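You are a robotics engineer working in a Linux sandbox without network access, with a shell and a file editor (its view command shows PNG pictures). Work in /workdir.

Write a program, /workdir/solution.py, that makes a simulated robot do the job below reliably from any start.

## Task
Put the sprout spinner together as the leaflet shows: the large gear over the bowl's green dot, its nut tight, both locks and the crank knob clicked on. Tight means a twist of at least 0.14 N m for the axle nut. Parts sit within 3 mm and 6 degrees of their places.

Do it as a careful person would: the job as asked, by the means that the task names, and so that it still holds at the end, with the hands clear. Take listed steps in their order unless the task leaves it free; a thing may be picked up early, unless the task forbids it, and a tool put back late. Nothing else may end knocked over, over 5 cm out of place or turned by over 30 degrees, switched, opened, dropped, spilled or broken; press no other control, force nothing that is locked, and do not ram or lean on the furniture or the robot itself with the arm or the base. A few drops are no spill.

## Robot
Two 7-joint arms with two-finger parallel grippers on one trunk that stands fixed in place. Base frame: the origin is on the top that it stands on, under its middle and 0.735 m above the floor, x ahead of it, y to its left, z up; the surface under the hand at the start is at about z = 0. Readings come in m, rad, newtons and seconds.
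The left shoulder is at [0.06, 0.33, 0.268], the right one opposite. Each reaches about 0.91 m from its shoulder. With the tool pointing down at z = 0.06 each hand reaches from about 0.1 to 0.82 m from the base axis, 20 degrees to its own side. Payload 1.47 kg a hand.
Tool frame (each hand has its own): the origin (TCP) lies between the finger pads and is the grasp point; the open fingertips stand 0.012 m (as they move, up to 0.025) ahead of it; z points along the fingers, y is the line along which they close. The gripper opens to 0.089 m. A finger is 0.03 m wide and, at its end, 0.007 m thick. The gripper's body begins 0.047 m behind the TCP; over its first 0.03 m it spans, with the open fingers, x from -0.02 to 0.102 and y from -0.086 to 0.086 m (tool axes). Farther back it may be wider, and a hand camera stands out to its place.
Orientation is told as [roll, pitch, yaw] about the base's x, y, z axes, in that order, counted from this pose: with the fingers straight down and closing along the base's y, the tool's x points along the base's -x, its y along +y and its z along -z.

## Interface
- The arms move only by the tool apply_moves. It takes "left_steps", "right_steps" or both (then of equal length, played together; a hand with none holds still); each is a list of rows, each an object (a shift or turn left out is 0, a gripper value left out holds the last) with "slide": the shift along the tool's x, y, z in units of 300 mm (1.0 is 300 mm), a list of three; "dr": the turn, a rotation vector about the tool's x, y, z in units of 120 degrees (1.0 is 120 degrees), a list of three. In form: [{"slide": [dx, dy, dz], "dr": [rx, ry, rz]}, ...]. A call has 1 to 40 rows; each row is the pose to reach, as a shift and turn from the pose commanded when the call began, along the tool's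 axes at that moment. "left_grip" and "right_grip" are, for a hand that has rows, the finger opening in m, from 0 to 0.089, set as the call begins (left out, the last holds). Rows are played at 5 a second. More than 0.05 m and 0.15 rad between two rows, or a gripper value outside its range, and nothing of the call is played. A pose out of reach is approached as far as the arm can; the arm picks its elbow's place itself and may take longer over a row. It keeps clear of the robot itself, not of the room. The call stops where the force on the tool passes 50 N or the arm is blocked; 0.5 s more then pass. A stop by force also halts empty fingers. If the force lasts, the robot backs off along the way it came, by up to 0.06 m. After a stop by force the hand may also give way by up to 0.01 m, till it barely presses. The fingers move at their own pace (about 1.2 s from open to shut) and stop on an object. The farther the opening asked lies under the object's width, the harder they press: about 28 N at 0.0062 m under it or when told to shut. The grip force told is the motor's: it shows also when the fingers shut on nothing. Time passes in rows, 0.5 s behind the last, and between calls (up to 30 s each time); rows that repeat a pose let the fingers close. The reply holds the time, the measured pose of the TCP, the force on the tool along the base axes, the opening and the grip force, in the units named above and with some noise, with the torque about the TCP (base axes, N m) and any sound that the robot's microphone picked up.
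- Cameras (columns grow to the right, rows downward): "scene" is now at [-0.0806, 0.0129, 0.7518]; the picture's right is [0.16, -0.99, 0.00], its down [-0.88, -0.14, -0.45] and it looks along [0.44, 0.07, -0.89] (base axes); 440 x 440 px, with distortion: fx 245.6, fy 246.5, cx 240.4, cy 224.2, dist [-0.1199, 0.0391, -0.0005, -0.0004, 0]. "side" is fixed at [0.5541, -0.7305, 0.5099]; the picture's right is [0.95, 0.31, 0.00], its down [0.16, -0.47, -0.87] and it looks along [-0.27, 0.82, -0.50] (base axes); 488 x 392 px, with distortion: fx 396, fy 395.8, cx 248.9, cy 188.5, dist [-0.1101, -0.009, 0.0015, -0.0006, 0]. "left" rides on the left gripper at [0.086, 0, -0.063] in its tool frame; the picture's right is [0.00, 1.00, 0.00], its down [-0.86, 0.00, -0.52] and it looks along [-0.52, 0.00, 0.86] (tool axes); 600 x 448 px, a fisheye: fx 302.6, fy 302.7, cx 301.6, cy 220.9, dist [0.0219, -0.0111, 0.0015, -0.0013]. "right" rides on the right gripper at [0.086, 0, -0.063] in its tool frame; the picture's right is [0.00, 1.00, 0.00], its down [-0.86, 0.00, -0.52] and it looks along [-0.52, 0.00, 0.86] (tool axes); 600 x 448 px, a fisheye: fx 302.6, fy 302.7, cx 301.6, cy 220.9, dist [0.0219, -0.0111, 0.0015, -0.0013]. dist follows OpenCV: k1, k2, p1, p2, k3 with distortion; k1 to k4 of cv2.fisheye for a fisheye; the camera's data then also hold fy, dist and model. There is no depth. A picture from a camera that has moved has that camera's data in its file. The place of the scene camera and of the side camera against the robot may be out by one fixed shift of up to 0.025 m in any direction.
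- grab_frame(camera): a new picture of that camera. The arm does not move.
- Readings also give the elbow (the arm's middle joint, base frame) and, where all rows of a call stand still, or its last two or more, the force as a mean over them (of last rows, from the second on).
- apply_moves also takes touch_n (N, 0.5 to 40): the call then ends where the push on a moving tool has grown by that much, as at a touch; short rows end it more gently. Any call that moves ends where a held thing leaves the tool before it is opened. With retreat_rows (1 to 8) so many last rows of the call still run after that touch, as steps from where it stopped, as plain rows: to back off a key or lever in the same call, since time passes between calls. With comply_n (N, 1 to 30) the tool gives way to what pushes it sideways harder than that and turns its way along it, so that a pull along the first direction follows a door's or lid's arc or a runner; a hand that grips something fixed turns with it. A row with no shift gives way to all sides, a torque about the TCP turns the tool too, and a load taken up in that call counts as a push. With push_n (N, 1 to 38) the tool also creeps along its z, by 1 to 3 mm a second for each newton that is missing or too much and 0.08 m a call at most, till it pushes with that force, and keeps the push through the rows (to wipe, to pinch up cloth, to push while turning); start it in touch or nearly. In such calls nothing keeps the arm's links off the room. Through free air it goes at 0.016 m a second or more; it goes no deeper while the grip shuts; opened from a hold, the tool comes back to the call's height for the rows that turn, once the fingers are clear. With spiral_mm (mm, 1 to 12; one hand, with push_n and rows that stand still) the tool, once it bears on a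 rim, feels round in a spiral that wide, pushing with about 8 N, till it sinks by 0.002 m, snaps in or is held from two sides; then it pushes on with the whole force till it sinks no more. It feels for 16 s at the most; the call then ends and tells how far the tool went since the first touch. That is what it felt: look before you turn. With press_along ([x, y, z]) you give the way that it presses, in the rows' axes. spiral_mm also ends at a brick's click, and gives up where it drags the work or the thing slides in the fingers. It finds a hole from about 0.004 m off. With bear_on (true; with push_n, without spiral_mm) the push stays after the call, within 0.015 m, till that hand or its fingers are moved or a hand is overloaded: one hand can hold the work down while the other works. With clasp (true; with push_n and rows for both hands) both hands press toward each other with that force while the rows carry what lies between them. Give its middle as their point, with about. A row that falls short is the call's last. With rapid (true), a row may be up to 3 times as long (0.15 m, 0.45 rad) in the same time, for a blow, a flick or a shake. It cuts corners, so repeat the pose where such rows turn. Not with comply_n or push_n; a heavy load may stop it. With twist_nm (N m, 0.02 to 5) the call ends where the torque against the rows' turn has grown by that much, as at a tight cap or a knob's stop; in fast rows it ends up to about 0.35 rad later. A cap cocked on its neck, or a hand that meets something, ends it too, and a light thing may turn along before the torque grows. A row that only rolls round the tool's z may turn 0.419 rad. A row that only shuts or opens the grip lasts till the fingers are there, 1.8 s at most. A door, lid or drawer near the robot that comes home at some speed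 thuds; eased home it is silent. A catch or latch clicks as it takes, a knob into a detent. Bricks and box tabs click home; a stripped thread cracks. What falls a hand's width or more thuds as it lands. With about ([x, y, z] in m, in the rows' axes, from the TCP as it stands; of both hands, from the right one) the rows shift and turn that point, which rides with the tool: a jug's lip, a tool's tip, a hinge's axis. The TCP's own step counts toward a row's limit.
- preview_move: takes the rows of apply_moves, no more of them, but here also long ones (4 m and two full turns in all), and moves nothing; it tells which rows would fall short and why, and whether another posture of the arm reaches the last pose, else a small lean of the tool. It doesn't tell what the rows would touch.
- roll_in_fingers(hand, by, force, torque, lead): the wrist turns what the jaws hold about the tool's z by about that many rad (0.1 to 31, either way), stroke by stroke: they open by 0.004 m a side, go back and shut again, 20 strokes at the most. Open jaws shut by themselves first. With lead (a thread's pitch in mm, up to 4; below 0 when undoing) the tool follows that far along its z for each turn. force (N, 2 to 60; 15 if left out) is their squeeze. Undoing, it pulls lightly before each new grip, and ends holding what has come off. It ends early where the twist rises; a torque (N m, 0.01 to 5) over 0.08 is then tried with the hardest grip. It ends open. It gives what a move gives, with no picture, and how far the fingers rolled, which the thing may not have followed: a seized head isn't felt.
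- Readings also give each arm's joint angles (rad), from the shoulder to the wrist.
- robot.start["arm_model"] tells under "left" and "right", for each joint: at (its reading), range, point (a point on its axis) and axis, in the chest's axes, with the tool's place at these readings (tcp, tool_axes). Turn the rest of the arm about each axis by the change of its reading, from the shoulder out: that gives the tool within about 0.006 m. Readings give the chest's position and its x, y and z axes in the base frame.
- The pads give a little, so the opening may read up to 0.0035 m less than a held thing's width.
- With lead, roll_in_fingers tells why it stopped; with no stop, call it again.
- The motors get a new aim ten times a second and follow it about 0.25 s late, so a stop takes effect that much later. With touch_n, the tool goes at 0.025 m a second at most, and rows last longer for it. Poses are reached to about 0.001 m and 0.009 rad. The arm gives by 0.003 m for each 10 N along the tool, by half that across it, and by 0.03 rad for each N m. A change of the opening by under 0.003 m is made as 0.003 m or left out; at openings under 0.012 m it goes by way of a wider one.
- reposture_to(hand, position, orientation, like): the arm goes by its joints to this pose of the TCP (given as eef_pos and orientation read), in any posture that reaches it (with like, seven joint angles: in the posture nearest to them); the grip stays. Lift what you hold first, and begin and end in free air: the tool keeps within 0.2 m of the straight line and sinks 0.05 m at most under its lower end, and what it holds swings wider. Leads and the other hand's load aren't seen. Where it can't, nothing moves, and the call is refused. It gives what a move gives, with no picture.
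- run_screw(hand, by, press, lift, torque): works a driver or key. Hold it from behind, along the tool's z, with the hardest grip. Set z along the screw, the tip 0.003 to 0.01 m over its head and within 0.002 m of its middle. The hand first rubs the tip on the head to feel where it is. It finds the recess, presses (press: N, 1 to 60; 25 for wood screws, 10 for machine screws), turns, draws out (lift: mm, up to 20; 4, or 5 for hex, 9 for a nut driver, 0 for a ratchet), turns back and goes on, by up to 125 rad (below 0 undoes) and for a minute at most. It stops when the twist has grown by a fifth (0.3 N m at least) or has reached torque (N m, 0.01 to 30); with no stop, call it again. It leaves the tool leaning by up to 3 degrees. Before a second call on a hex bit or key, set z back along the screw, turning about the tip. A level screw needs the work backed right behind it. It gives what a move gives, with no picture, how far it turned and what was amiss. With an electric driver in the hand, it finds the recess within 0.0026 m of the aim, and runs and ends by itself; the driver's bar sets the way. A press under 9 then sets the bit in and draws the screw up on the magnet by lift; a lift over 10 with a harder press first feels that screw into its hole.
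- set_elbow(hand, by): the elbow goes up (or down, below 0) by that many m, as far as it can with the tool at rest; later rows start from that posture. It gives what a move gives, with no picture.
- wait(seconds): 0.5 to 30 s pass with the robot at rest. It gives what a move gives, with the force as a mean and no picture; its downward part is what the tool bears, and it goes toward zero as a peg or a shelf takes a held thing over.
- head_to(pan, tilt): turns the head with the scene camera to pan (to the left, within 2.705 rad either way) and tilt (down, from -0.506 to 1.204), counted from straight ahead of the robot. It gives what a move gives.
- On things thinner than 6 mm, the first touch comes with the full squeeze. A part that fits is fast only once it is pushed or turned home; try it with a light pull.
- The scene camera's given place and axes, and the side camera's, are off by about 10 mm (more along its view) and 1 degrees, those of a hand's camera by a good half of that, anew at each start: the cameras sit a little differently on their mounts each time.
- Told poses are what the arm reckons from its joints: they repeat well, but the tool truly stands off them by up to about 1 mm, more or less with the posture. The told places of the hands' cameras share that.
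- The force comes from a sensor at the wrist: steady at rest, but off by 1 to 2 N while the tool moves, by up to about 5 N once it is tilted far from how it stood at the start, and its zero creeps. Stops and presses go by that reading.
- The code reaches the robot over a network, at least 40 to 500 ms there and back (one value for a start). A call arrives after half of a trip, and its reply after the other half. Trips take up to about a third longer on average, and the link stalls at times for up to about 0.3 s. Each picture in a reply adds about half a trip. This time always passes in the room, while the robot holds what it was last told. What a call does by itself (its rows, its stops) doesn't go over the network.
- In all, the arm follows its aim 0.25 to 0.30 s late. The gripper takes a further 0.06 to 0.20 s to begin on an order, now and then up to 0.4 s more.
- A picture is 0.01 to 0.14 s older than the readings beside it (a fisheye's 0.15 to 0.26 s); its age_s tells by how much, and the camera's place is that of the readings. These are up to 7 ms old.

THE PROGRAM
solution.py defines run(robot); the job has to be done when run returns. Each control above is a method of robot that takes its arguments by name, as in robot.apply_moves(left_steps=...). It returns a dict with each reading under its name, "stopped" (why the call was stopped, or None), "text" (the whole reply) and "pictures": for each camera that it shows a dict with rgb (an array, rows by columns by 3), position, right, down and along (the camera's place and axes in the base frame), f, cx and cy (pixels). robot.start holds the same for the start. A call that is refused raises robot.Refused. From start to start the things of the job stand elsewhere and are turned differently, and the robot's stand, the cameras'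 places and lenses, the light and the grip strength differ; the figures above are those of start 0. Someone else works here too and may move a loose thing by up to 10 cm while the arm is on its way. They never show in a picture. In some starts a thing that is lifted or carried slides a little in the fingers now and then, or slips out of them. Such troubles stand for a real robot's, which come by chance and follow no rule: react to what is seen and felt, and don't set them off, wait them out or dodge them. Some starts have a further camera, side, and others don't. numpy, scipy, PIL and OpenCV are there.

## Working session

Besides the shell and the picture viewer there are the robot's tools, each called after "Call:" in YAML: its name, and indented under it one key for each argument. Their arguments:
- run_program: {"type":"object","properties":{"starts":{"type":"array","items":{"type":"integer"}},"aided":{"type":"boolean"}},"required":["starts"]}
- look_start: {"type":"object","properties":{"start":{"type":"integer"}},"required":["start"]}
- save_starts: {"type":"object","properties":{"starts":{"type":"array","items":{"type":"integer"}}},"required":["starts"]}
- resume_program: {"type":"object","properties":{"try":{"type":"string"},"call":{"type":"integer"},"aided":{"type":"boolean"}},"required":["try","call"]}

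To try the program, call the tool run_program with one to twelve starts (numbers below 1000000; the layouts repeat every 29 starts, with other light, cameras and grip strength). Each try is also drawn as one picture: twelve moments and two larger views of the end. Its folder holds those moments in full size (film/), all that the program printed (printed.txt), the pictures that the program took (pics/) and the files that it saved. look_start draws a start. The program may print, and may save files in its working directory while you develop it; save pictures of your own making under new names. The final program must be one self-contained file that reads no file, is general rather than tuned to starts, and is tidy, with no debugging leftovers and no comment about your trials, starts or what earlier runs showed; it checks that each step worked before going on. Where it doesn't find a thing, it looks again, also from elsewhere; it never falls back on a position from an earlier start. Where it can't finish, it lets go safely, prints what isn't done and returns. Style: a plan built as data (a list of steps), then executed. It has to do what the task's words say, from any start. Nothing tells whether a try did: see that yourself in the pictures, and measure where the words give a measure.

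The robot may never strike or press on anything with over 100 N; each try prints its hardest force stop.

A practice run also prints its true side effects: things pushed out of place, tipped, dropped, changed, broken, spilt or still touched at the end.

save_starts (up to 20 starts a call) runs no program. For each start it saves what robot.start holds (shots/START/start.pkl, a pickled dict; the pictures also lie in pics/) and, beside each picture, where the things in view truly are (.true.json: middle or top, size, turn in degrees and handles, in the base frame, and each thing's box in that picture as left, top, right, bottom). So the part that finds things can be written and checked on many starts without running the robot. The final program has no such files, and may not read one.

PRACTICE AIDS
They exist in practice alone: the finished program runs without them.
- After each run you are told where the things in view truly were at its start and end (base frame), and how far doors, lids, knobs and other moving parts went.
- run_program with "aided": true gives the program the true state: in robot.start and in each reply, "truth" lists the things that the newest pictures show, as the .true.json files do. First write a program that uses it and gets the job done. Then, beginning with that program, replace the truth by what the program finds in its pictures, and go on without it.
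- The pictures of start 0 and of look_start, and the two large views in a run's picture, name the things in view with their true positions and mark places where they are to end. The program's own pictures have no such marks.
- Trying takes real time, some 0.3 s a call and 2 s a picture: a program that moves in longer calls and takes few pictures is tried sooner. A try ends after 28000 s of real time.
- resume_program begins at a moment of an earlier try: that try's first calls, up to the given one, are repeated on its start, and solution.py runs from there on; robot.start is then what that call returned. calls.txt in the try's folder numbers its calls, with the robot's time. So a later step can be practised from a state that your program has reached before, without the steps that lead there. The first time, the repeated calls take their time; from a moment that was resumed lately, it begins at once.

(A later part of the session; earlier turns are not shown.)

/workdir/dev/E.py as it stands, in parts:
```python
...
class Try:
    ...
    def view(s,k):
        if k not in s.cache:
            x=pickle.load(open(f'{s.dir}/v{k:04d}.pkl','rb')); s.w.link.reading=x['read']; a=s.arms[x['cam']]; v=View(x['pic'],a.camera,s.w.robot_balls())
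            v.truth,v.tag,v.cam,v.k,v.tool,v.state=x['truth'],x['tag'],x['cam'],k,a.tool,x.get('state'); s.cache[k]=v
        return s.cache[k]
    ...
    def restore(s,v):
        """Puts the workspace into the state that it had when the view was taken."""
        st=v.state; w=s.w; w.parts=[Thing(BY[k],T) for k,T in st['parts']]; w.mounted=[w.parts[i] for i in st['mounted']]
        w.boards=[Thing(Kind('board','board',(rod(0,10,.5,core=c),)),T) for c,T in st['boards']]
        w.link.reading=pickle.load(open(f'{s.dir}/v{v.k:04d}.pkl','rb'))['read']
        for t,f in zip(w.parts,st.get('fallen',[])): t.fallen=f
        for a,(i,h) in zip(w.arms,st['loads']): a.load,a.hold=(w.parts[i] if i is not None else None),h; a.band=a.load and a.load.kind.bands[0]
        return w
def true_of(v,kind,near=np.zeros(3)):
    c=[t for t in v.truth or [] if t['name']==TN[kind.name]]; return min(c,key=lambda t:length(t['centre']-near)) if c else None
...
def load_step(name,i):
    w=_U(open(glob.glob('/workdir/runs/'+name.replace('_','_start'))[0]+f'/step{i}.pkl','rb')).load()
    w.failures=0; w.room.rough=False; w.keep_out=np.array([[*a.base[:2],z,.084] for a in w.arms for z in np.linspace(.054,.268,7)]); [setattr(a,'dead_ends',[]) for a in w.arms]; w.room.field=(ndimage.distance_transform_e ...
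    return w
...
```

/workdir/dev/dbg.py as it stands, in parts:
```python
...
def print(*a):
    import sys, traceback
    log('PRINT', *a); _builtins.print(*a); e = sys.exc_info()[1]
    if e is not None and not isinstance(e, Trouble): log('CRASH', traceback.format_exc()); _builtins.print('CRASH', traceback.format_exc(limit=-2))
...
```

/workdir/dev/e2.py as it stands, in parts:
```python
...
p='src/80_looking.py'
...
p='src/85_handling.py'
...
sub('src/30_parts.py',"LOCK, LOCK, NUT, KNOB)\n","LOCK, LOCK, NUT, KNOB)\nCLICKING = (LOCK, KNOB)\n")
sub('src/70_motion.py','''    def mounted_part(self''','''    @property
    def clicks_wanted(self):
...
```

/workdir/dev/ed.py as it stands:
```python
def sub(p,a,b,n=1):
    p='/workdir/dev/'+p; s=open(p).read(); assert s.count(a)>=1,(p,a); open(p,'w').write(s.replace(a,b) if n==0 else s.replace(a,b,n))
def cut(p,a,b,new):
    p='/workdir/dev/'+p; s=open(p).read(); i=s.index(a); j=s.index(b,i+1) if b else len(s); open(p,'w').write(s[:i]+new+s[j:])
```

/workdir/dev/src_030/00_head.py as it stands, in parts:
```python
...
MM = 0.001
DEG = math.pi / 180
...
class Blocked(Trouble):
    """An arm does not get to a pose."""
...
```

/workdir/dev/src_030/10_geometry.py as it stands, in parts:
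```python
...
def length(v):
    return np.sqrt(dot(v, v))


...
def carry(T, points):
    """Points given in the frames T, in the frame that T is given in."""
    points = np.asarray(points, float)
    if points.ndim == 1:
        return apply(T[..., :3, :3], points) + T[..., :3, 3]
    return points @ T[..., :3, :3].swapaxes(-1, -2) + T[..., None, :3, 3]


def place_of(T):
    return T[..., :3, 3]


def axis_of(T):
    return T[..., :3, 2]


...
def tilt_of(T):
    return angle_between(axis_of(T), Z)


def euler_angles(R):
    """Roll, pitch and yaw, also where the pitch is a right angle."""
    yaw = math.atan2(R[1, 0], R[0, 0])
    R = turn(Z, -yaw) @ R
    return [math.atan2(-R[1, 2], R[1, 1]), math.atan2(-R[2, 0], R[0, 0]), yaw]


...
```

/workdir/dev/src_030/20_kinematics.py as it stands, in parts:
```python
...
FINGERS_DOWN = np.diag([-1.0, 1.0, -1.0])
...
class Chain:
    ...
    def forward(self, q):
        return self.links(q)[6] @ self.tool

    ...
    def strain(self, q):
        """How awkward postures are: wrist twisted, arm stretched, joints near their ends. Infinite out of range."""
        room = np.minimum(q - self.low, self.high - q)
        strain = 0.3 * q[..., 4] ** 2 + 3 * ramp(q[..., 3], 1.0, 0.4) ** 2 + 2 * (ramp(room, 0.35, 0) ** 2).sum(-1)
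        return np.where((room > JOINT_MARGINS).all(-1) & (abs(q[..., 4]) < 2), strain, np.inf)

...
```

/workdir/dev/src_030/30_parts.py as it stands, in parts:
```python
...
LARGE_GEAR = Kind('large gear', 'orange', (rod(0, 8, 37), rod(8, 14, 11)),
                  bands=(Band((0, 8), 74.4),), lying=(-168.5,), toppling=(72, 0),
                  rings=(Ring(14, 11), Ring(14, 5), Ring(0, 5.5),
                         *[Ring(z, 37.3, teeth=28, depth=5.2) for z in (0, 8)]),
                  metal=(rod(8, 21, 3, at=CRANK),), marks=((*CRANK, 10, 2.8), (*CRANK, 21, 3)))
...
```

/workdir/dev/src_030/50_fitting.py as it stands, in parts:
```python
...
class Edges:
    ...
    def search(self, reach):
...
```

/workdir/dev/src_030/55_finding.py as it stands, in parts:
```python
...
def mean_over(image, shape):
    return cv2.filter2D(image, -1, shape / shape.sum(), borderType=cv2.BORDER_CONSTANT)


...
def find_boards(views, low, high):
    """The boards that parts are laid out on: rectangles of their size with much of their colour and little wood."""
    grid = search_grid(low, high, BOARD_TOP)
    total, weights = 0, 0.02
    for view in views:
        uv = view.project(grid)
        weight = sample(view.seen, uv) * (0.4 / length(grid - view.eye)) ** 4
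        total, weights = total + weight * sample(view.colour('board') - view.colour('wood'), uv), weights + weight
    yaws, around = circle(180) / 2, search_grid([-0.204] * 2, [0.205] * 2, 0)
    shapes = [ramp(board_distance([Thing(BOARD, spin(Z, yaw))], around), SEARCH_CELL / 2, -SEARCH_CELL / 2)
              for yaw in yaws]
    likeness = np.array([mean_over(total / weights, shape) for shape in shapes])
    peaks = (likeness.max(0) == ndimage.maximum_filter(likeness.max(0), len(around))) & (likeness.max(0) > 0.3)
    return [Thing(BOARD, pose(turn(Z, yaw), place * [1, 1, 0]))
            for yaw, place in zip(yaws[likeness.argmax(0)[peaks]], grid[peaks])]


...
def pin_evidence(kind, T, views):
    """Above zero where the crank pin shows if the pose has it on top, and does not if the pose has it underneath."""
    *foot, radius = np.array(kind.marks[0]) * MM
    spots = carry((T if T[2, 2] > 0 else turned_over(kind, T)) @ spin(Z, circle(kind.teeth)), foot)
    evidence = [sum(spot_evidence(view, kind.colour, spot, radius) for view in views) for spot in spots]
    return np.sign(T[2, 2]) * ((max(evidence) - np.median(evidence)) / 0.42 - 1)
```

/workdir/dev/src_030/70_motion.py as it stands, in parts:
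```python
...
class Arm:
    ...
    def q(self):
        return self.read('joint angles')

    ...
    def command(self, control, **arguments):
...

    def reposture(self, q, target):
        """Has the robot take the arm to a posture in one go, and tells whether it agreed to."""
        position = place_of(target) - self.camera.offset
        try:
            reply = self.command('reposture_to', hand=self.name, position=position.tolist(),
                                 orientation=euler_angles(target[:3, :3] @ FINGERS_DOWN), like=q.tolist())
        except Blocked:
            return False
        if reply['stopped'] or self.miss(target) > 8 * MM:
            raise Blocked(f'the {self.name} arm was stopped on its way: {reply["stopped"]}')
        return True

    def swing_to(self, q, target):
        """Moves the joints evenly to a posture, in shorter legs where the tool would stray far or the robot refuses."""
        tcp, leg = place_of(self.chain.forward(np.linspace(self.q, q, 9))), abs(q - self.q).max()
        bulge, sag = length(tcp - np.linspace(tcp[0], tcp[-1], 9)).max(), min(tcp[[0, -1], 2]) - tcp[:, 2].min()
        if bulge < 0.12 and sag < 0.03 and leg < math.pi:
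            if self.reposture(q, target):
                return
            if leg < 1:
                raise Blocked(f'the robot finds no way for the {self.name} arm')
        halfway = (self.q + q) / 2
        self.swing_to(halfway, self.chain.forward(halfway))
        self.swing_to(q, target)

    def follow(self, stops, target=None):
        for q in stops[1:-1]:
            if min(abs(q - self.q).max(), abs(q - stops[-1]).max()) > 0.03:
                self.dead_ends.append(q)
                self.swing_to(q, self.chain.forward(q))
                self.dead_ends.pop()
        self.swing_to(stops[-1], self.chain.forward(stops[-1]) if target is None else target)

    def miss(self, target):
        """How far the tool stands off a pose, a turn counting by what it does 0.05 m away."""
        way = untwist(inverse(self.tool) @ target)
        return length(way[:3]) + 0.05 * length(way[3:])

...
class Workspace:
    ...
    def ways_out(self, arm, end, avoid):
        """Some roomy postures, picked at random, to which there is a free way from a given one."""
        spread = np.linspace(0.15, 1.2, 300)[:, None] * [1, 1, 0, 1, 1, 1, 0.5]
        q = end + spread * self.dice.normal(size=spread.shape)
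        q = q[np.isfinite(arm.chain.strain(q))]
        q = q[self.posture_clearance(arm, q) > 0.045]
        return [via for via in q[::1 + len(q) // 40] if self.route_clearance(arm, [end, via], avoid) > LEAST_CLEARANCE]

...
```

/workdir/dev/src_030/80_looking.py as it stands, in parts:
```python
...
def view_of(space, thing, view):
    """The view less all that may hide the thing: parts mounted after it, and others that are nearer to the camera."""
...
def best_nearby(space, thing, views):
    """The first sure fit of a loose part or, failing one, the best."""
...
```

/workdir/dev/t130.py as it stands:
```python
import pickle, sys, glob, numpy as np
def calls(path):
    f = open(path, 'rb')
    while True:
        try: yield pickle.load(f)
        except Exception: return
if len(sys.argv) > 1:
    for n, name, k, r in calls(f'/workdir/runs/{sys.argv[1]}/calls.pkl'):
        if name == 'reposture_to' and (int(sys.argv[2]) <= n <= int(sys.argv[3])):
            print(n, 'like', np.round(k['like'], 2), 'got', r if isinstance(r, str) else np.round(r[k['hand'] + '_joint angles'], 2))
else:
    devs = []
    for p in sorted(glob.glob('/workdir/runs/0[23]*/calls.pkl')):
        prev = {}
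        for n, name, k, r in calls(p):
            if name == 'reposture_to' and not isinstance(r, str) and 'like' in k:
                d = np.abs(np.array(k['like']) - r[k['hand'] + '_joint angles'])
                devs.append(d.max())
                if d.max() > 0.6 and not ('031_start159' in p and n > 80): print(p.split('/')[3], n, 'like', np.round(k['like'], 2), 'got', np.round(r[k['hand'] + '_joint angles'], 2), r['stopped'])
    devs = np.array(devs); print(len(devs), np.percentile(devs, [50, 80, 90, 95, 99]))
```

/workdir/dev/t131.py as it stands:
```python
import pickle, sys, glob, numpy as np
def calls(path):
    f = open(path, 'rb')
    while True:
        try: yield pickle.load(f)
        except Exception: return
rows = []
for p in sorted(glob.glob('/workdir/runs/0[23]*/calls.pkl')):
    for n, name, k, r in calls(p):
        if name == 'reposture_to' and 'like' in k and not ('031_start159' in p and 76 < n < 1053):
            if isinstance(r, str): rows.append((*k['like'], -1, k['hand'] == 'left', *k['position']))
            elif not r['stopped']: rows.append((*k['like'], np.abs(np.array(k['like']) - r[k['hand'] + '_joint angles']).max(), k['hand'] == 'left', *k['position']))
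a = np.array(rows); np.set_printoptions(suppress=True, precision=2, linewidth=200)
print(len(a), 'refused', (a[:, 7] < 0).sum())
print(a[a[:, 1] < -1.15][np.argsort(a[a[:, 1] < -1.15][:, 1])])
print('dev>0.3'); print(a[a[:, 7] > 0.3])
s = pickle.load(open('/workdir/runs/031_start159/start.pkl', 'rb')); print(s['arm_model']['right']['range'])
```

```bash
cd /workdir/dev; cat src/30_parts.py src/50_fitting.py
```

```text
# ---------------------------------------------------------------- the parts

@dataclass(frozen=True)
class Ring:
    """A level circular edge, in millimetres, notched to some `depth` if it has `teeth`."""
    z: float
    r: float
    at: tuple = (0, 0)
    teeth: int = 0
    depth: float = 0

    @property
    def centre(self):
        return np.array([*self.at, self.z]) * MM

    def outline(self):
        """Points on the edge, and the stretch of edge that each stands for."""
        if self.teeth:
            angles = (np.arange(self.teeth)[:, None] + [-0.35, -0.25, -0.1, 0.1, 0.25, 0.35]).ravel() / self.teeth
            radii = self.r - self.depth * np.tile([1, 0.55, 0, 0, 0.55, 1], self.teeth)
        else:
            angles = np.linspace(0, 1, 4 * math.ceil(2 + 1.5 * math.sqrt(self.r)), endpoint=False)
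            radii = np.full(len(angles), self.r)
        corners = self.centre + radii[:, None] * heading(2 * math.pi * angles) * MM
        stretches = np.roll(corners, -1, 0) - corners
        return corners + stretches / 2 * bool(self.teeth), stretches


@dataclass(frozen=True)
class Band:
    """The stretch of a part that the fingers close on, in millimetres."""
    z: tuple
    width: float
    at: tuple = (0, 0)

    @property
    def shut(self):
        return self.width * MM

    @property
    def ajar(self):
        return min(self.shut + 12 * MM, WIDEST)


@dataclass(frozen=True, eq=False)
class Kind:
    """The shape of a part, upright as in the finished spinner, with the origin in the middle of its foot.

    It is held by the first of its `bands` if that can be done. `marks` are spots of another colour (x, y, z, radius)
    that tell which way the part is turned. `lying` are the tilts, in degrees, at which it can rest aslant. Set down at
    the first tilt of `toppling`, it settles at the second.
    """
    name: str
    colour: str
    solids: tuple
    bands: tuple = ()
    rings: tuple = ()
    metal: tuple = ()
    marks: tuple = ()
    lying: tuple = ()
    toppling: tuple = (180, 180)
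    eared: bool = False

    def skin(self):
        """Points on the part's edges, as balls without a size."""
        points = np.concatenate([s.rims[0].reshape(-1, 3) for s in self.solids + self.metal])
        return np.c_[points, np.zeros(len(points))]

    def height(self):
        return max(s.z[1] for s in self.solids) * MM

    def middle(self):
        return Z * self.height / 2

    def radius(self):
        return max(max(s.r) for s in self.solids) * MM

    def extent(self):
        return length(self.skin[:, :3] - self.middle).max()

    @property
    def small(self):
        return self.radius < 0.02

    @property
    def wide(self):
        return self.radius > 0.05

    @property
    def teeth(self):
        return max([ring.teeth for ring in self.rings], default=0)

    def distance(self, points):
        return np.min([s.distance(points) for s in self.solids + self.metal], 0)

    def shows(self, points, eye):
        """Which points on the part the part itself does not hide from the eye."""
        sight = points + np.array([2.5, 5, 9, 14, 22])[:, None, None] * MM * unit(eye - points)
        return np.all([solid.distance(sight) > -0.4 * MM for solid in self.solids], (0, 1))


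EARS = ((92, 0), (-92, 0))
AXLE = (0, -48)
CRANK = (25, 0)
GREEN_DOT = np.array([0, -72, 44]) * MM
BOWL_MOUTH = rod(85, 85.5, 73)

BOWL = Kind('bowl', 'white',
            (rod(0, 85.5, 64, 79, wall=5.3), *[rod(79.5, 85.5, 0.5, at=(x, 0), core=(12, 11)) for x in (-90, 90)]),
            rings=(Ring(85.5, 79), Ring(85.5, 73.7)),
            metal=tuple(rod(85.5, 103, 3.75, at=ear) for ear in EARS), eared=True)
BASKET = Kind('basket', 'green', (rod(0, 60, 56, 67, wall=4), rod(0, 4, 56), rod(0, 20, 8.8), rod(20, 26, 4.3)),
              bands=(Band((5, 20), 17.6),), rings=(Ring(60, 67), Ring(60, 63.3), Ring(20, 9)))
DISC = Kind('drive disc', 'white', (rod(6, 10, 67), rod(0, 6, 60), rod(10, 20, 7.5)),
            bands=(Band((22, 46), 9.4),), rings=(Ring(9.8, 67), Ring(45.8, 4.7)), metal=(rod(20, 46, 4.6),))
LID = Kind('lid', 'blue',
           (rod(0, 2.4, 79), rod(2.4, 4, 79, 77.6), rod(4, 29, 1, at=(0, 33), core=(24, 5)),
            *[rod(0, 4, 11, at=ear) for ear in EARS], rod(0, 4, 0.5, core=(88, 8.5))),
           bands=(Band((6, 29), 12, at=(0, 33)),), rings=(Ring(4, 5.5), *[Ring(4, 4.7, ear) for ear in EARS]),
           metal=(rod(4, 17.5, 5, at=AXLE), rod(17.5, 29, 3.4, at=AXLE)), marks=((*AXLE, 19, 4.5),), eared=True)
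LOCK = Kind('lock', 'red', (rod(0, 18, 9), rod(18, 20, 9, 7.3)),
            bands=(Band((0, 18), 18),), lying=(90,), toppling=(115, 90),
            rings=(Ring(18, 9), Ring(20, 7.3), Ring(0, 9), Ring(0, 4.5)))
SMALL_GEAR = Kind('small gear', 'yellow', (rod(0, 8, 14.5), rod(8, 19, 9.4)),
                  bands=(Band((8, 19), 18.8), Band((0, 8), 29)), lying=(112,), toppling=(45, 0),
                  rings=(Ring(19, 9.4), Ring(19, 4.5), Ring(0, 5), *[Ring(z, 15, teeth=10, depth=5.4) for z in (0, 8)]))
LARGE_GEAR = Kind('large gear', 'orange', (rod(0, 8, 37), rod(8, 14, 11)),
                  bands=(Band((0, 8), 74.4),), lying=(-168.5,), toppling=(72, 0),
                  rings=(Ring(14, 11), Ring(14, 5), Ring(0, 5.5),
                         *[Ring(z, 37.3, teeth=28, depth=5.2) for z in (0, 8)]),
                  metal=(rod(8, 21, 3, at=CRANK),), marks=((*CRANK, 10, 2.8), (*CRANK, 21, 3)))
NUT = Kind('nut', 'white', (rod(12, 24.3, 12.3), rod(24.3, 26, 12.3, 11), rod(0, 12, 6.75)),
           bands=(Band((12, 24.3), 24.8),), lying=(90, 65), toppling=(115, 90),
           rings=(Ring(24.3, 12.3), Ring(12, 12.3), Ring(0, 6.75), Ring(0, 3.6)))
KNOB = Kind('knob', 'black', (rod(0, 10, 6.75), rod(10, 28, 6.75, 9.3), rod(28, 39, 9.3, 9.5), rod(39, 44, 9.5, 6.5)),
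            bands=(Band((25, 40), 19), Band((0, 10), 13.5)), lying=(90,), toppling=(115, 90))
PARTS = (BOWL, BASKET, LID, LARGE_GEAR, DISC, SMALL_GEAR, LOCK, LOCK, NUT, KNOB)
CLICKING = (LOCK, KNOB)


@dataclass(eq=False)
class Thing:
    """A part or a fixture at its pose.

    The pose of a part that has `fallen` is only a guess, and a close look has made sure of one that is `certain`. One
    with no `tries` left is searched for anew.
    """
    kind: Kind
    pose: np.ndarray
    fallen: bool = False
    certain: bool = False
    tries: int = 3

    @property
    def middle(self):
        return carry(self.pose, self.kind.middle)

    @property
    def box(self):
        points = carry(self.pose, self.kind.skin[:, :3])
        return points.min(0), points.max(0)

    @property
    def bottom(self):
        return self.box[0][2]
# ---------------------------------------------------------------- fitting shapes to pictures

PROFILE_STEP = 0.5
VIEW_PLAY, BLUR_PIXELS = 0.5 * MM, 0.5
COARSE, FINE = (10, 7, 5), (3, 2, 2, 1.5)


def solid_outline(solid, eye):
    """Points on a solid's outline as seen from the eye, and the stretch of outline that each stands for."""
    rims, outs = solid.rims
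    facing = dot(outs + Z * (solid.r[0] - solid.r[1]) / (solid.z[1] - solid.z[0]), eye - rims[0])
    points, stretches = [], []
    for rim, end_shows in zip(rims, (eye[2] < rims[0, 0, 2], eye[2] > rims[1, 0, 2])):
        on_outline = (facing > 0) != end_shows
        points.append(rim[on_outline])
        stretches.append((np.roll(rim, -1, 0) - np.roll(rim, 1, 0))[on_outline] / 2)
    count = math.ceil(math.sqrt(solid.z[1] - solid.z[0]))
    for i in np.flatnonzero((facing > 0) != np.roll(facing > 0, 1)):
        low, high = rims[:, i] + (rims[:, i - 1] - rims[:, i]) * facing[i] / (facing[i] - facing[i - 1])
        points.append(low + (high - low) * (np.arange(count)[:, None] + 0.5) / count)
        stretches.append(np.tile((high - low) / count, (count, 1)))
    return np.concatenate(points), np.concatenate(stretches)


class Edges:
    """Where a part at a given pose should show edges in a view, and where the picture has them.

    A wide search takes only the outline. A narrow one adds the rings, with real teeth in place of a gear's outline.
    """

    def __init__(self, kind, T, view, reach):
        eye = carry(inverse(T), view.eye)
        rings = [ring for ring in kind.rings if reach <= 4 and (
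            not ring.teeth or reach <= 3 and unit(eye - ring.centre)[2] * (1 if ring.z else -1) > 0.45)]
        solids = kind.solids[any(ring.teeth for ring in rings):]
        pieces = [(*solid_outline(s, eye), s.rims[0].mean((0, 1)), True) for s in solids]
        pieces += [(*ring.outline, ring.centre, False) for ring in rings]
        points, stretches = (np.concatenate([piece[i] for piece in pieces]) for i in (0, 1))
        centres, outer = (np.repeat([piece[i] for piece in pieces], [len(piece[0]) for piece in pieces], 0)
                          for i in (2, 3))
        uv, ahead, inside = view.project(carry(T, np.stack([points, points + 0.01 * stretches, centres])))
        normal = unit((ahead - uv)[:, ::-1] * [1, -1])
        normal *= np.where(dot(normal, uv - inside) < 0, -1, 1)[:, None]
        shows = sample(view.silhouette(kind.solids, T), uv + 2 * normal) == 0
        shows[~outer] = kind.shows(points[~outer], eye)
        keep = shows & (sample(view.seen, uv) > 0.99)
        self.view, self.points = view, carry(T, points[keep])
        self.uv, self.normal, self.outer = uv[keep], normal[keep], outer[keep]
        self.pixels, self.expected = 100 * length(ahead - uv)[keep], 100 * length(ahead - uv)[shows].sum()
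        self.teeth = bool(kind.teeth)
        self.colour = view.colour(kind.colour, round(4 * MM * view.scale(place_of(T))) * self.teeth)

    def evidence(self, contrast, step):
        """How much like the part's edge it is, if the picture has this contrast and its colour ends this much."""
        sharp = contrast / (contrast + 0.12)
        outline = 0.8 * step if self.teeth else sharp * (0.35 + 0.9 * np.maximum(step, -0.3))
        return np.where(self.outer[:, None], outline, sharp)

    def slid(self, shifts, blur):
        """The evidence for all edges together, within `blur` pixels, after each of these shifts in the picture."""
        inner, outer = (self.uv[:, None] + side * blur * self.normal[:, None] + shifts for side in (-1, 1))
        a, b = sample(self.view.smooth, inner), sample(self.view.smooth, outer)
        contrast = length(a - b) / ((a + b).mean(-1) + 60)
        return self.pixels @ self.evidence(contrast, sample(self.colour, inner) - sample(self.colour, outer))

    def search(self, reach):
        along = np.arange(-reach - 3, reach + 3.01, PROFILE_STEP)
        uv = self.uv[:, None] + along[:, None] * self.normal[:, None]
        aside = self.normal[:, None, ::-1] * [1, -1]
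        rgb = sum(sample(self.view.smooth, uv + k * aside) for k in (-1.2, 0, 1.2)) / 3
        slope = length(rgb[:, 7:-5] - rgb[:, 5:-7]) / (rgb.mean((1, 2))[:, None] + 30)
        step = -ndimage.gaussian_filter1d(sample(self.colour, uv), 3, axis=1, order=1)[:, 6:-6] * 8
        signal = np.where(self.outer[:, None] & self.teeth, step, slope)
        evidence = self.evidence(slope, step) * (signal >= ndimage.maximum_filter1d(signal, 3, axis=1))
        along, rows = along[6:-6], np.arange(len(uv))
        best = np.clip(np.argmax(evidence * np.exp(-0.5 * (along / reach) ** 2), 1), 1, len(along) - 2)
        before, peak, after = (signal[rows, best + k] for k in (-1, 0, 1))
        between = np.clip(0.5 * (after - before) / np.maximum(2 * peak - before - after, 1e-6), -1, 1)
        self.offset = along[best] + PROFILE_STEP * between
        self.strength = np.maximum(evidence[rows, best], 0)
        self.match = self.strength * np.exp(-0.5 * (self.offset / 1.2) ** 2)

    def gradient(self):
        """Pixels that each edge point moves outward for each metre that it moves along the base axes."""
        moved = self.view.project(self.points + 1e-5 * np.eye(3)[:, None])
        return dot(moved - self.uv, self.normal).T / 1e-5


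@dataclass
class Fit:
    pose: np.ndarray
    quality: float = 0.0
    share_seen: float = 0.0


def slack(across, up=0.0, tilt=0.0, yaw=0.0):
    """How far a guess may be off, in millimetres and degrees."""
    return np.array([across * MM, across * MM, up * MM, tilt * DEG, tilt * DEG, yaw * DEG]) + 1e-6


def fit(kind, guess, views, leeway, reaches=COARSE + FINE, axes=np.eye(3), camera=None):
    """Moves a part from the guess, within a leeway along and about `axes`, till its edges lie on those in the views.

    `reaches` are the pixels searched in each round. A `camera`, if given, has its mount fitted too. Each of several
    views may see the part shifted a little, since the arms stand slightly off their told poses, and blur may make it
    look a little larger or smaller.
    """
    pivot, count = carry(guess, kind.middle), len(views)
    play = VIEW_PLAY * (0.4 if camera else 1) if count > 1 else 1e-6
    spreads = np.r_[leeway, [4 * MM] * 3, [0.01] * 3, [play] * 3 * count, BLUR_PIXELS]
    prior = block_diag(axes, axes, np.eye(len(spreads) - 6)) / spreads
    prior = prior @ prior.T
    state = np.r_[np.zeros(6), untwist(camera.mount) if camera else np.zeros(6), np.zeros(3 * count + 1)]
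    result = Fit(guess)
    for reach in reaches:
        edges = [Edges(kind, shift(own) @ result.pose, view, reach)
                 for view, own in zip(views, state[12:-1].reshape(-1, 3))]
        found = [e for e in edges if len(e.points)]
        if not found:
            return Fit(guess)
        jacobian = []
        for e in found:
            e.search(reach)
            g, lens = e.gradient(), e.view.frame[:3, :3]
            part = np.c_[g, np.cross(e.points - carry(result.pose, kind.middle), g)]
            mount = -np.c_[g @ lens, np.cross(e.points - e.view.eye, g) @ lens] * (e.view.camera is camera)
            jacobian.append(np.column_stack([part, mount, *(g * (other is e) for other in edges), e.outer]))
        jacobian = np.concatenate(jacobian)
        offset, strength, pixels, match = (np.concatenate([getattr(e, name) for e in found])
                                           for name in ('offset', 'strength', 'pixels', 'match'))
        change = np.zeros(len(state))
        for spread in (reach, reach / 2.5, reach / 5):
            weight = strength ** 2 * pixels / 3 / (1 + ((offset - jacobian @ change) / spread) ** 2)
            weighted = jacobian.T * weight
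            change = np.linalg.solve(weighted @ jacobian + prior, weighted @ offset - prior @ state)
        state[:-1] += change[:-1]
        if camera:
            camera.mount = twist(state[6:12])
        result = Fit(about(pivot, twist(state[:6])) @ guess, match @ pixels / pixels.sum(),
                     pixels.sum() / sum(e.expected for e in edges))
    return result


def scan(kind, guesses, views, step, reach=4):
    """Slides each guess over the table, by up to eight steps, and gives the pose whose edges suit the pictures best."""
    offsets = step * np.array([(x, y, 0) for x in range(-8, 9) for y in range(-8, 9) if math.hypot(x, y) <= 8])
    best = Fit(guesses[0])
    for T in guesses:
        middle, evidence, pixels = carry(T, kind.middle), np.zeros(len(offsets)), 1
        for view in views:
            edges = Edges(kind, T, view, reach)
            if len(edges.points):
                shifts = view.project(middle + offsets) - view.project(middle)
                evidence += edges.slid(shifts, max(0.8 * step * view.scale(middle), 1))
                pixels += edges.pixels.sum()
        if evidence.max() / pixels > best.quality:
            best = Fit(shift(offsets[evidence.argmax()]) @ T, evidence.max() / pixels)
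    return best.pose


def spot_evidence(view, colour, centre, radius):
    """How much a spot stands out from most of what lies round it, the more so if it is a gap in the given colour."""
    rings = np.array([0.35, 1.9])[:, None, None] * heading(circle(12))[:, :2]
    rings = view.project(centre) + rings * radius * view.scale(centre)
    (inner, outer), (gap, around) = sample(view.smooth, rings), sample(view.colour(colour), rings)
    contrast = np.percentile(length(np.log((inner.mean(0) + 20) / (outer + 20))), 35)
    return view.sees(centre)[0] * (contrast + (1 - gap.mean()) * np.percentile(around, 35))


def mark_evidence(kind, T, views):
    """The turns of a part that look alike but for its marks, and how well the marks show for each."""
    options = T @ spin(Z, circle(kind.teeth or 2))
    return options, np.array([sum(spot_evidence(view, kind.colour, carry(option, mark[:3]), mark[3])
                                  for view in views for mark in np.array(kind.marks) * MM) for option in options])


def turned_to_marks(kind, T, views):
    """The pose turned to where its marks show best or, if they are underneath, to where they have most room."""
    options, evidence = mark_evidence(kind, T, views)
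    heights = carry(options, np.array(kind.marks[0][:3]) * MM)[:, 2]
    return options[(evidence if T[2, 2] > 0 else heights).argmax()]


def turned_to_ears(kind, T, views):
    """The pose turned to where the part's colour juts out beyond its rim, on two opposite sides if both show."""
    points, jutting = carry(T, 0.093 * heading(circle(180)) + Z * kind.rings[0].z * MM), 0
    for view in views:
        colour, seen = (sample(image, view.project(points)) for image in (view.colour(kind.colour), view.seen))
        beside = (np.roll(colour * seen, 7) + np.roll(colour * seen, -7)) / 2
        jutting += seen * (colour * (1.5 - beside) - 0.5)
    return T @ spin(Z, circle(180)[ndimage.gaussian_filter1d(jutting + np.roll(jutting, 90), 2, mode='wrap').argmax()])
```

```bash
cd /workdir/dev; cat > e1.py <<'EOF'
from ed import *
cut('src/70_motion.py', '    def reposture(self, q, target):', '    def follow(self', '''    def reposture(self, q, target):
        """Has the robot take the arm to a posture in one go, and tells whether it agreed to."""
        position = place_of(target) - self.camera.offset
        try:
            reply = self.command('reposture_to', hand=self.name, position=position.tolist(),
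                                 orientation=euler_angles(target[:3, :3] @ FINGERS_DOWN), like=q.tolist())
        except Blocked:
            return False
        if reply['stopped'] or self.miss(target) > 8 * MM:
            raise Blocked(f'the {self.name} arm was stopped on its way: {reply["stopped"]}')
        if abs(self.q - q).max() > 0.9:
            raise Blocked(f'the {self.name} arm took another posture than it was asked to')
        return True

    def swing_to(self, q, target, halvings=4):
        """Moves the joints evenly to a posture, in shorter legs where the tool would stray far or the robot refuses."""
        tcp, leg = place_of(self.chain.forward(np.linspace(self.q, q, 9))), abs(q - self.q).max()
        bulge, sag = length(tcp - np.linspace(tcp[0], tcp[-1], 9)).max(), min(tcp[[0, -1], 2]) - tcp[:, 2].min()
        direct = bulge < 0.12 and sag < 0.03 and leg < math.pi
        if direct and self.reposture(q, target):
            return
        if direct and leg < 1 or not halvings:
            raise Blocked(f'the robot finds no way for the {self.name} arm')
        halfway = (self.q + q) / 2
        self.swing_to(halfway, self.chain.forward(halfway), halvings - 1)
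        self.swing_to(q, target, halvings - 1)

''')
sub('src/70_motion.py', '''        """Some roomy postures, picked at random, to which there is a free way from a given one."""''',
 '''        """Some roomy postures, picked at random but with the shoulder not far back, that a given one leads to."""''')
sub('src/70_motion.py', "q = q[np.isfinite(arm.chain.strain(q))]", "q = q[np.isfinite(arm.chain.strain(q)) & (q[:, 1] > -1.25)]")
sub('src/55_finding.py', "likeness = np.array([mean_over(total / weights, shape) for shape in shapes])", "likeness = np.array([np.float32(mean_over(total / weights, shape)) for shape in shapes])")
EOF
python e1.py; python - <<'EOF'
import sys; sys.path.insert(0,'/workdir/dev')
from t130 import calls
EOF
python t131.py | sed -n '/dev>0.3/,$p' | awk 'NR<60'
```

```text
023_start10 308 like [ 1.23 -0.5   0.    2.71 -0.6   1.08  2.01] got [-0.44 -0.7   0.02  2.76 -0.23  1.38  2.48] stopped (right hand): the held thing left the tool; the commanded pose is now the measured one
023_start2 252 like [ 0.68  0.1   0.    2.33 -0.12  0.97 -0.29] got [ 0.69 -0.14  0.01  2.67 -0.38  0.56 -1.46] stopped (right hand): the force on the tool passed its limit at 50 N (the readings are from after the stop); the commanded pose is now the measured one
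023_start2 356 like [ 0.24 -0.05  0.    2.55 -0.    0.64  0.76] got [ 0.34 -0.13 -0.09  2.24 -0.02  0.99  1.46] stopped (right hand): the force on the tool passed its limit at 50 N (the readings are from after the stop); the commanded pose is now the measured one
023_start2 357 like [ 0.24 -0.05  0.    2.55 -0.    0.64  2.59] got [ 0.3  -0.14 -0.06  2.28 -0.03  0.91  1.87] stopped (right hand): the force on the tool passed its limit at 50 N (the readings are from after the stop); the commanded pose is now the measured one
023_start2 358 like [ 0.24 -0.05  0.    2.55  0.    0.64 -1.6 ] got [ 0.36 -0.13 -0.14  2.3   0.01  0.89  0.35] stopped (right hand): the force on the tool passed its limit at 61 N (the readings are from after the stop); the commanded pose is now the measured one
023_start5 302 like [ 1.04 -0.62  0.    2.82 -0.75  1.11 -1.1 ] got [ 0.21 -0.57  0.02  2.74 -0.42  1.39 -0.73] stopped (right hand): the held thing left the tool; the commanded pose is now the measured one
024_start6 504 like [-0.36 -0.24  0.    1.99  0.22  1.57 -1.94] got [-0.43 -0.62 -0.02  2.32  0.21  1.37 -1.28] stopped (right hand): the held thing left the tool; the commanded pose is now the measured one
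027_start28 94 like [ 0.83 -0.42  0.    2.61 -0.15  0.89  1.19] got [-0.47 -0.2  -0.07  2.4   0.    0.96  1.05] stopped (left hand): the held thing left the tool; the commanded pose is now the measured one
027_start38 86 like [ 1.7  -1.42  0.07  2.09 -0.7   1.89 -0.99] got [ 2.98 -1.11  0.32  1.92 -1.02  2.83 -0.17] None
027_start70 100 like [ 0.14 -0.75  0.    2.59 -0.05  1.44 -0.37] got [-0.36 -0.15 -0.01  1.98 -0.01  1.43 -0.13] stopped (left hand): the held thing left the tool; the commanded pose is now the measured one
028_start125 87 like [ 1.7  -1.41  0.07  2.09 -0.7   1.89 -0.99] got [ 2.98 -1.11  0.32  1.92 -1.03  2.83 -0.18] None
029_start130 422 like [ 0.2  -0.76 -0.    2.51 -0.82  1.66  1.06] got [-0.41 -0.   -0.08  2.09 -0.02  1.25  0.34] stopped (right hand): the held thing left the tool; the commanded pose is now the measured one
031_start149 48 like [ 1.29 -1.33  0.03  2.29 -0.62  2.43 -0.58] got [-1.36 -1.04  0.11  2.17 -2.87 -1.5   0.47] None
031_start157 242 like [1.12 0.18 0.01 2.25 0.06 0.73 0.3 ] got [ 1.22  0.34 -0.02  2.04  0.05  0.8   1.97] stopped (left hand): the held thing left the tool; the commanded pose is now the measured one
031_start159 76 like [ 1.96 -1.44  0.    2.52 -0.76  1.59 -1.11] got [ 0.42 -1.02  0.12  2.15 -2.78 -1.17  0.82] None
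031_start159 77 like [ 1.13 -1.03  0.06  2.56 -1.5   0.11 -0.03] got [ 0.77 -0.98  0.37  2.24 -2.88 -0.23  1.62] None
031_start159 78 like [ 1.31 -1.01  0.18  2.6  -1.55  0.58  0.37] got [ 0.39 -1.19  0.57  2.28 -2.61 -0.3   1.84] None
031_start159 79 like [ 1.12 -1.12  0.29  2.62 -1.42  0.54  0.48] got [ 0.13 -1.38  0.45  2.35 -2.12 -0.48  1.55] None
031_start159 80 like [ 0.99 -1.21  0.23  2.66 -1.17  0.45  0.33] got [ 0.02 -1.35  0.35  2.35 -2.1  -0.59  1.58] None
18221 [0.02363449 0.05622003 0.101      1.17282039 1.17282039]
dev>0.3
[[ 1.06  0.04  0.    2.04 -0.    1.07 -0.57  0.3   1.    0.29 -0.09  0.21]
 [ 1.06  0.04  0.    2.04 -0.    1.07 -2.1   0.35  1.    0.29 -0.09  0.21]
 [ 0.01 -0.03  0.    2.4   1.05  1.69  0.68  0.36  0.    0.34 -0.11  0.25]
 [ 1.19  0.02  0.    1.72  0.    1.4   2.53  0.4   1.    0.24 -0.12  0.33]
 [ 1.    0.04  0.    2.15  0.32  1.41 -2.62  0.32  0.    0.19  0.01  0.18]
 [ 1.7  -1.42  0.07  2.09 -0.7   1.89 -0.99  1.28  0.    0.2  -0.29  0.56]
 [-0.75  0.01  0.    2.18 -0.36  1.38  2.54  0.38  0.    0.26 -0.63  0.18]
 [ 1.06  0.02  0.    2.05 -0.    1.07 -2.1   0.32  1.    0.29 -0.08  0.21]
 [ 1.06  0.02  0.    2.05 -0.    1.07 -0.97  0.32  1.    0.29 -0.08  0.21]
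 [ 1.06  0.02  0.    2.05 -0.    1.07  0.57  0.31  1.    0.29 -0.08  0.21]
 [ 1.06  0.02  0.    2.05 -0.    1.07  2.1   0.31  1.    0.29 -0.08  0.21]
 [ 1.09  0.03  0.    2.22 -0.12  0.8   0.8   0.45  1.    0.29 -0.09  0.17]
 [ 1.32  0.04  0.    2.33 -0.39  0.74 -1.53  0.32  1.    0.21 -0.09  0.13]
 [-1.05 -0.03  0.    1.83  0.53  1.47 -1.83  0.37  0.    0.39 -0.66  0.34]
 [ 1.17  0.03  0.    2.04  0.    1.07  2.1   0.37  1.    0.25 -0.11  0.21]
 [ 1.17  0.03  0.    2.04  0.    1.07  0.97  0.4   1.    0.25 -0.11  0.21]
 [ 1.17  0.03  0.    2.04  0.    1.07 -0.57  0.43  1.    0.25 -0.11  0.21]
 [ 1.17  0.03  0.    2.04  0.    1.07 -2.1   0.47  1.    0.25 -0.11  0.21]
 [ 1.06  0.01  0.    2.38 -0.08  0.86  2.69  0.47  1.    0.26 -0.01  0.11]
 [ 1.7  -1.41  0.07  2.09 -0.7   1.89 -0.99  1.28  0.    0.2  -0.29  0.56]
 [ 1.16  0.04  0.    2.01  0.08  0.83 -0.28  0.31  1.    0.26 -0.17  0.25]
 [ 1.29 -1.33  0.03  2.29 -0.62  2.43 -0.58  3.92  0.    0.17 -0.41  0.43]
 [ 0.46  0.05 -0.01  1.63  0.2   1.48 -0.99  0.32  0.    0.48 -0.07  0.36]
 [ 0.83 -0.01  0.    2.01 -0.15  1.37 -0.52  0.41  0.    0.36 -0.05  0.23]
 [ 1.05  0.01  0.    2.39 -0.08  0.86  2.7   0.47  1.    0.26 -0.    0.11]
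 [ 1.14 -0.03  0.    2.17 -0.1   0.46  0.17  0.3   1.    0.3  -0.18  0.27]
 [ 1.15  0.03  0.    2.21  0.34  0.4  -0.53  0.33  1.    0.28 -0.19  0.23]
 [ 1.19  0.03  0.    2.23 -0.21  0.36  0.32  0.35  1.    0.27 -0.19  0.23]
 [ 1.11 -0.01  0.    2.21  0.12  0.69  2.78  0.35  1.    0.27 -0.13  0.2 ]
 [-1.05 -0.04  0.    1.83  0.53  1.47 -1.83  0.39  0.    0.39 -0.65  0.34]
 [ 1.05  0.03  0.    2.05 -0.    1.07  2.1   0.42  1.    0.29 -0.08  0.21]
 [ 1.05  0.03  0.    2.05 -0.    1.07  0.97  0.44  1.    0.29 -0.08  0.21]
 [ 1.05  0.03  0.    2.05 -0.    1.07 -0.57  0.46  1.    0.29 -0.08  0.21]
 [ 1.05  0.03  0.    2.05 -0.    1.07 -2.1   0.49  1.    0.29 -0.08  0.21]
 [ 1.96 -1.44  0.    2.52 -0.76  1.59 -1.11  2.75  0.    0.17 -0.15  0.46]
 [ 2.01 -1.83  0.    2.23 -0.39  1.89 -0.57  1.83  0.    0.16 -0.3   0.49]
 [ 0.48  0.04 -0.01  1.67 -0.17  1.31  1.55  0.35  0.    0.54 -0.13  0.36]
 [ 1.08  0.04  0.    2.04  0.    1.07  2.1   0.31  1.    0.28 -0.09  0.21]
 [ 1.08  0.04  0.    2.04 -0.    1.07  0.97  0.34  1.    0.28 -0.09  0.21]
 [ 1.08  0.04  0.    2.04 -0.    1.07 -0.57  0.38  1.    0.28 -0.09  0.21]
 [ 1.08  0.04  0.    2.04  0.    1.07 -2.1   0.42  1.    0.28 -0.09  0.21]
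 [ 0.76  0.    0.    1.99  0.56  1.27 -1.89  0.35  1.    0.31 -0.07  0.27]
 [ 0.74 -0.02  0.    1.85  0.54  1.42 -1.81  0.35  1.    0.31 -0.07  0.33]]
[[-3.05433, 3.05433], [-2.02458, 2.05949], [-3.05433, 3.05433], [-0.05236, 3.15905], [-3.05433, 3.05433], [-1.65806, 3.10669], [-3.05433, 3.05433]]
```

```bash
cd /workdir/dev; cat > e1.py <<'EOF'
from ed import *
sub('src/70_motion.py', "if abs(self.q - q).max() > 0.9:", "if abs(self.q - q)[3:].max() > 0.8:")
EOF
python e1.py; cat > t133.py <<'EOF'
from E import *
import time, dataclasses
object.__setattr__(LARGE_GEAR, 'lying', (-168.5, 90))
for n in (149, 150, 153, 154, 155, 156, 157, 159, 160):
    t = Try(f'031_{n}'); first = int(re.search(r'STEP 11 .* call (\d+)', t.log)[1])
    ks = [k for k, c, tag in t.calls if k > first and tag.startswith('locate')][:4]
    for pair in (ks[:2], ks[2:4]):
        views = [t.view(k) for k in pair]; w = t.restore(views[0]); w.room = load_step(f'031_{n}', 11).room
        g = next(p for p in w.parts if p.kind is LARGE_GEAR); tr = true_of(views[0], LARGE_GEAR); t0 = time.time()
        f = best_nearby(w, g, views)
        ev = pin_evidence(LARGE_GEAR, f.pose, [view_of(w, g, v) for v in views])
        print(n, pair, f'q {f.quality:.2f} tilt {tilt_of(f.pose) / DEG:.0f} axis', np.round(axis_of(f.pose), 2), 'was', np.round(axis_of(g.pose), 2), 'err', np.round((carry(f.pose, Z * .0105) - tr['centre']) * 1000, 1), 'ttilt', tr.get('tilt'), f'ev {ev:.2f} {time.time() - t0:.1f}s')
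EOF
python t133.py
```

```text
149 [282, 284] q 0.38 tilt 90 axis [0.72 0.7  0.  ] was [ 0.7   0.7  -0.09] err [ 1.3 -0.7  0. ] ttilt 90 ev 0.89 1.2s
149 [287, 290] q 0.36 tilt 90 axis [ 0.7   0.72 -0.  ] was [ 0.7   0.7  -0.09] err [-0.8  0.4  0. ] ttilt 90 ev -0.27 1.2s
150 [296, 298] q 0.38 tilt 90 axis [ 1.   -0.01 -0.  ] was [ 1.   -0.   -0.09] err [ 0.8 -1.4 -0. ] ttilt 90 ev -0.15 2.3s
150 [300, 302] q 0.45 tilt 90 axis [ 1.   -0.01 -0.  ] was [ 1.   -0.   -0.09] err [ 0.6 -1.9  0. ] ttilt 90 ev 0.04 1.3s
153 [278, 280] q 0.46 tilt 90 axis [ 1.   -0.01 -0.  ] was [ 1.   -0.   -0.09] err [ 1.  -1.1  0. ] ttilt 90 ev 0.39 2.3s
153 [282, 284] q 0.47 tilt 90 axis [ 1.   -0.01 -0.  ] was [ 1.   -0.   -0.09] err [ 0.1 -0.7  0. ] ttilt 90 ev 0.25 2.2s
154 [274, 276] q 0.41 tilt 90 axis [ 0.7  -0.71  0.  ] was [ 0.7  -0.7  -0.09] err [0.6 0.3 0. ] ttilt 90 ev 0.65 1.2s
154 [278, 280] q 0.44 tilt 90 axis [ 0.7  -0.71 -0.  ] was [ 0.7  -0.7  -0.09] err [-0.4  0.2 -0. ] ttilt 90 ev 0.17 1.2s
155 [275, 277] q 0.46 tilt 90 axis [ 0.71 -0.71 -0.  ] was [ 0.7  -0.7  -0.09] err [-0.4 -0.   0. ] ttilt 90 ev 0.24 1.2s
155 [279, 281] q 0.44 tilt 90 axis [ 0.7  -0.71 -0.  ] was [ 0.7  -0.7  -0.09] err [0.8 0.8 0. ] ttilt 90 ev -2.29 1.2s
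156 [313, 316] q 0.36 tilt 90 axis [ 0.68 -0.73 -0.  ] was [ 0.7  -0.7  -0.09] err [-1.5 -1.6 -0. ] ttilt 90 ev -0.74 2.3s
156 [319, 323] q 0.34 tilt 90 axis [ 0.69 -0.73  0.  ] was [ 0.7  -0.7  -0.09] err [-1.7 -2.2 -0. ] ttilt 90 ev 0.78 2.2s
157 [383, 386] q 0.40 tilt 90 axis [ 0.69  0.72 -0.  ] was [ 0.7   0.71 -0.09] err [ 0.3  0.4 -0. ] ttilt 90 ev 0.55 1.3s
157 [388, 391] q 0.39 tilt 90 axis [ 0.7   0.72 -0.  ] was [ 0.7   0.71 -0.09] err [ 0.3  0.1 -0. ] ttilt 90 ev 0.40 1.1s
159 [1306, 1308] q 0.41 tilt 90 axis [ 1.  0. -0.] was [ 1.   -0.01 -0.09] err [ 0.6  0.2 -0. ] ttilt 90 ev -0.03 1.3s
159 [1310, 1312] q 0.43 tilt 90 axis [ 1.  0. -0.] was [ 1.   -0.01 -0.09] err [ 0.2  0.2 -0. ] ttilt 90 ev -0.31 1.3s
160 [298, 300] q 0.38 tilt 90 axis [ 0.67 -0.74 -0.  ] was [ 0.71 -0.7  -0.09] err [-0.2  0.1 -0. ] ttilt 90 ev -0.06 1.3s
160 [302, 304] q 0.41 tilt 90 axis [ 0.7  -0.72 -0.  ] was [ 0.71 -0.7  -0.09] err [ 1.  -0.2  0. ] ttilt 90 ev 0.05 1.4s
```

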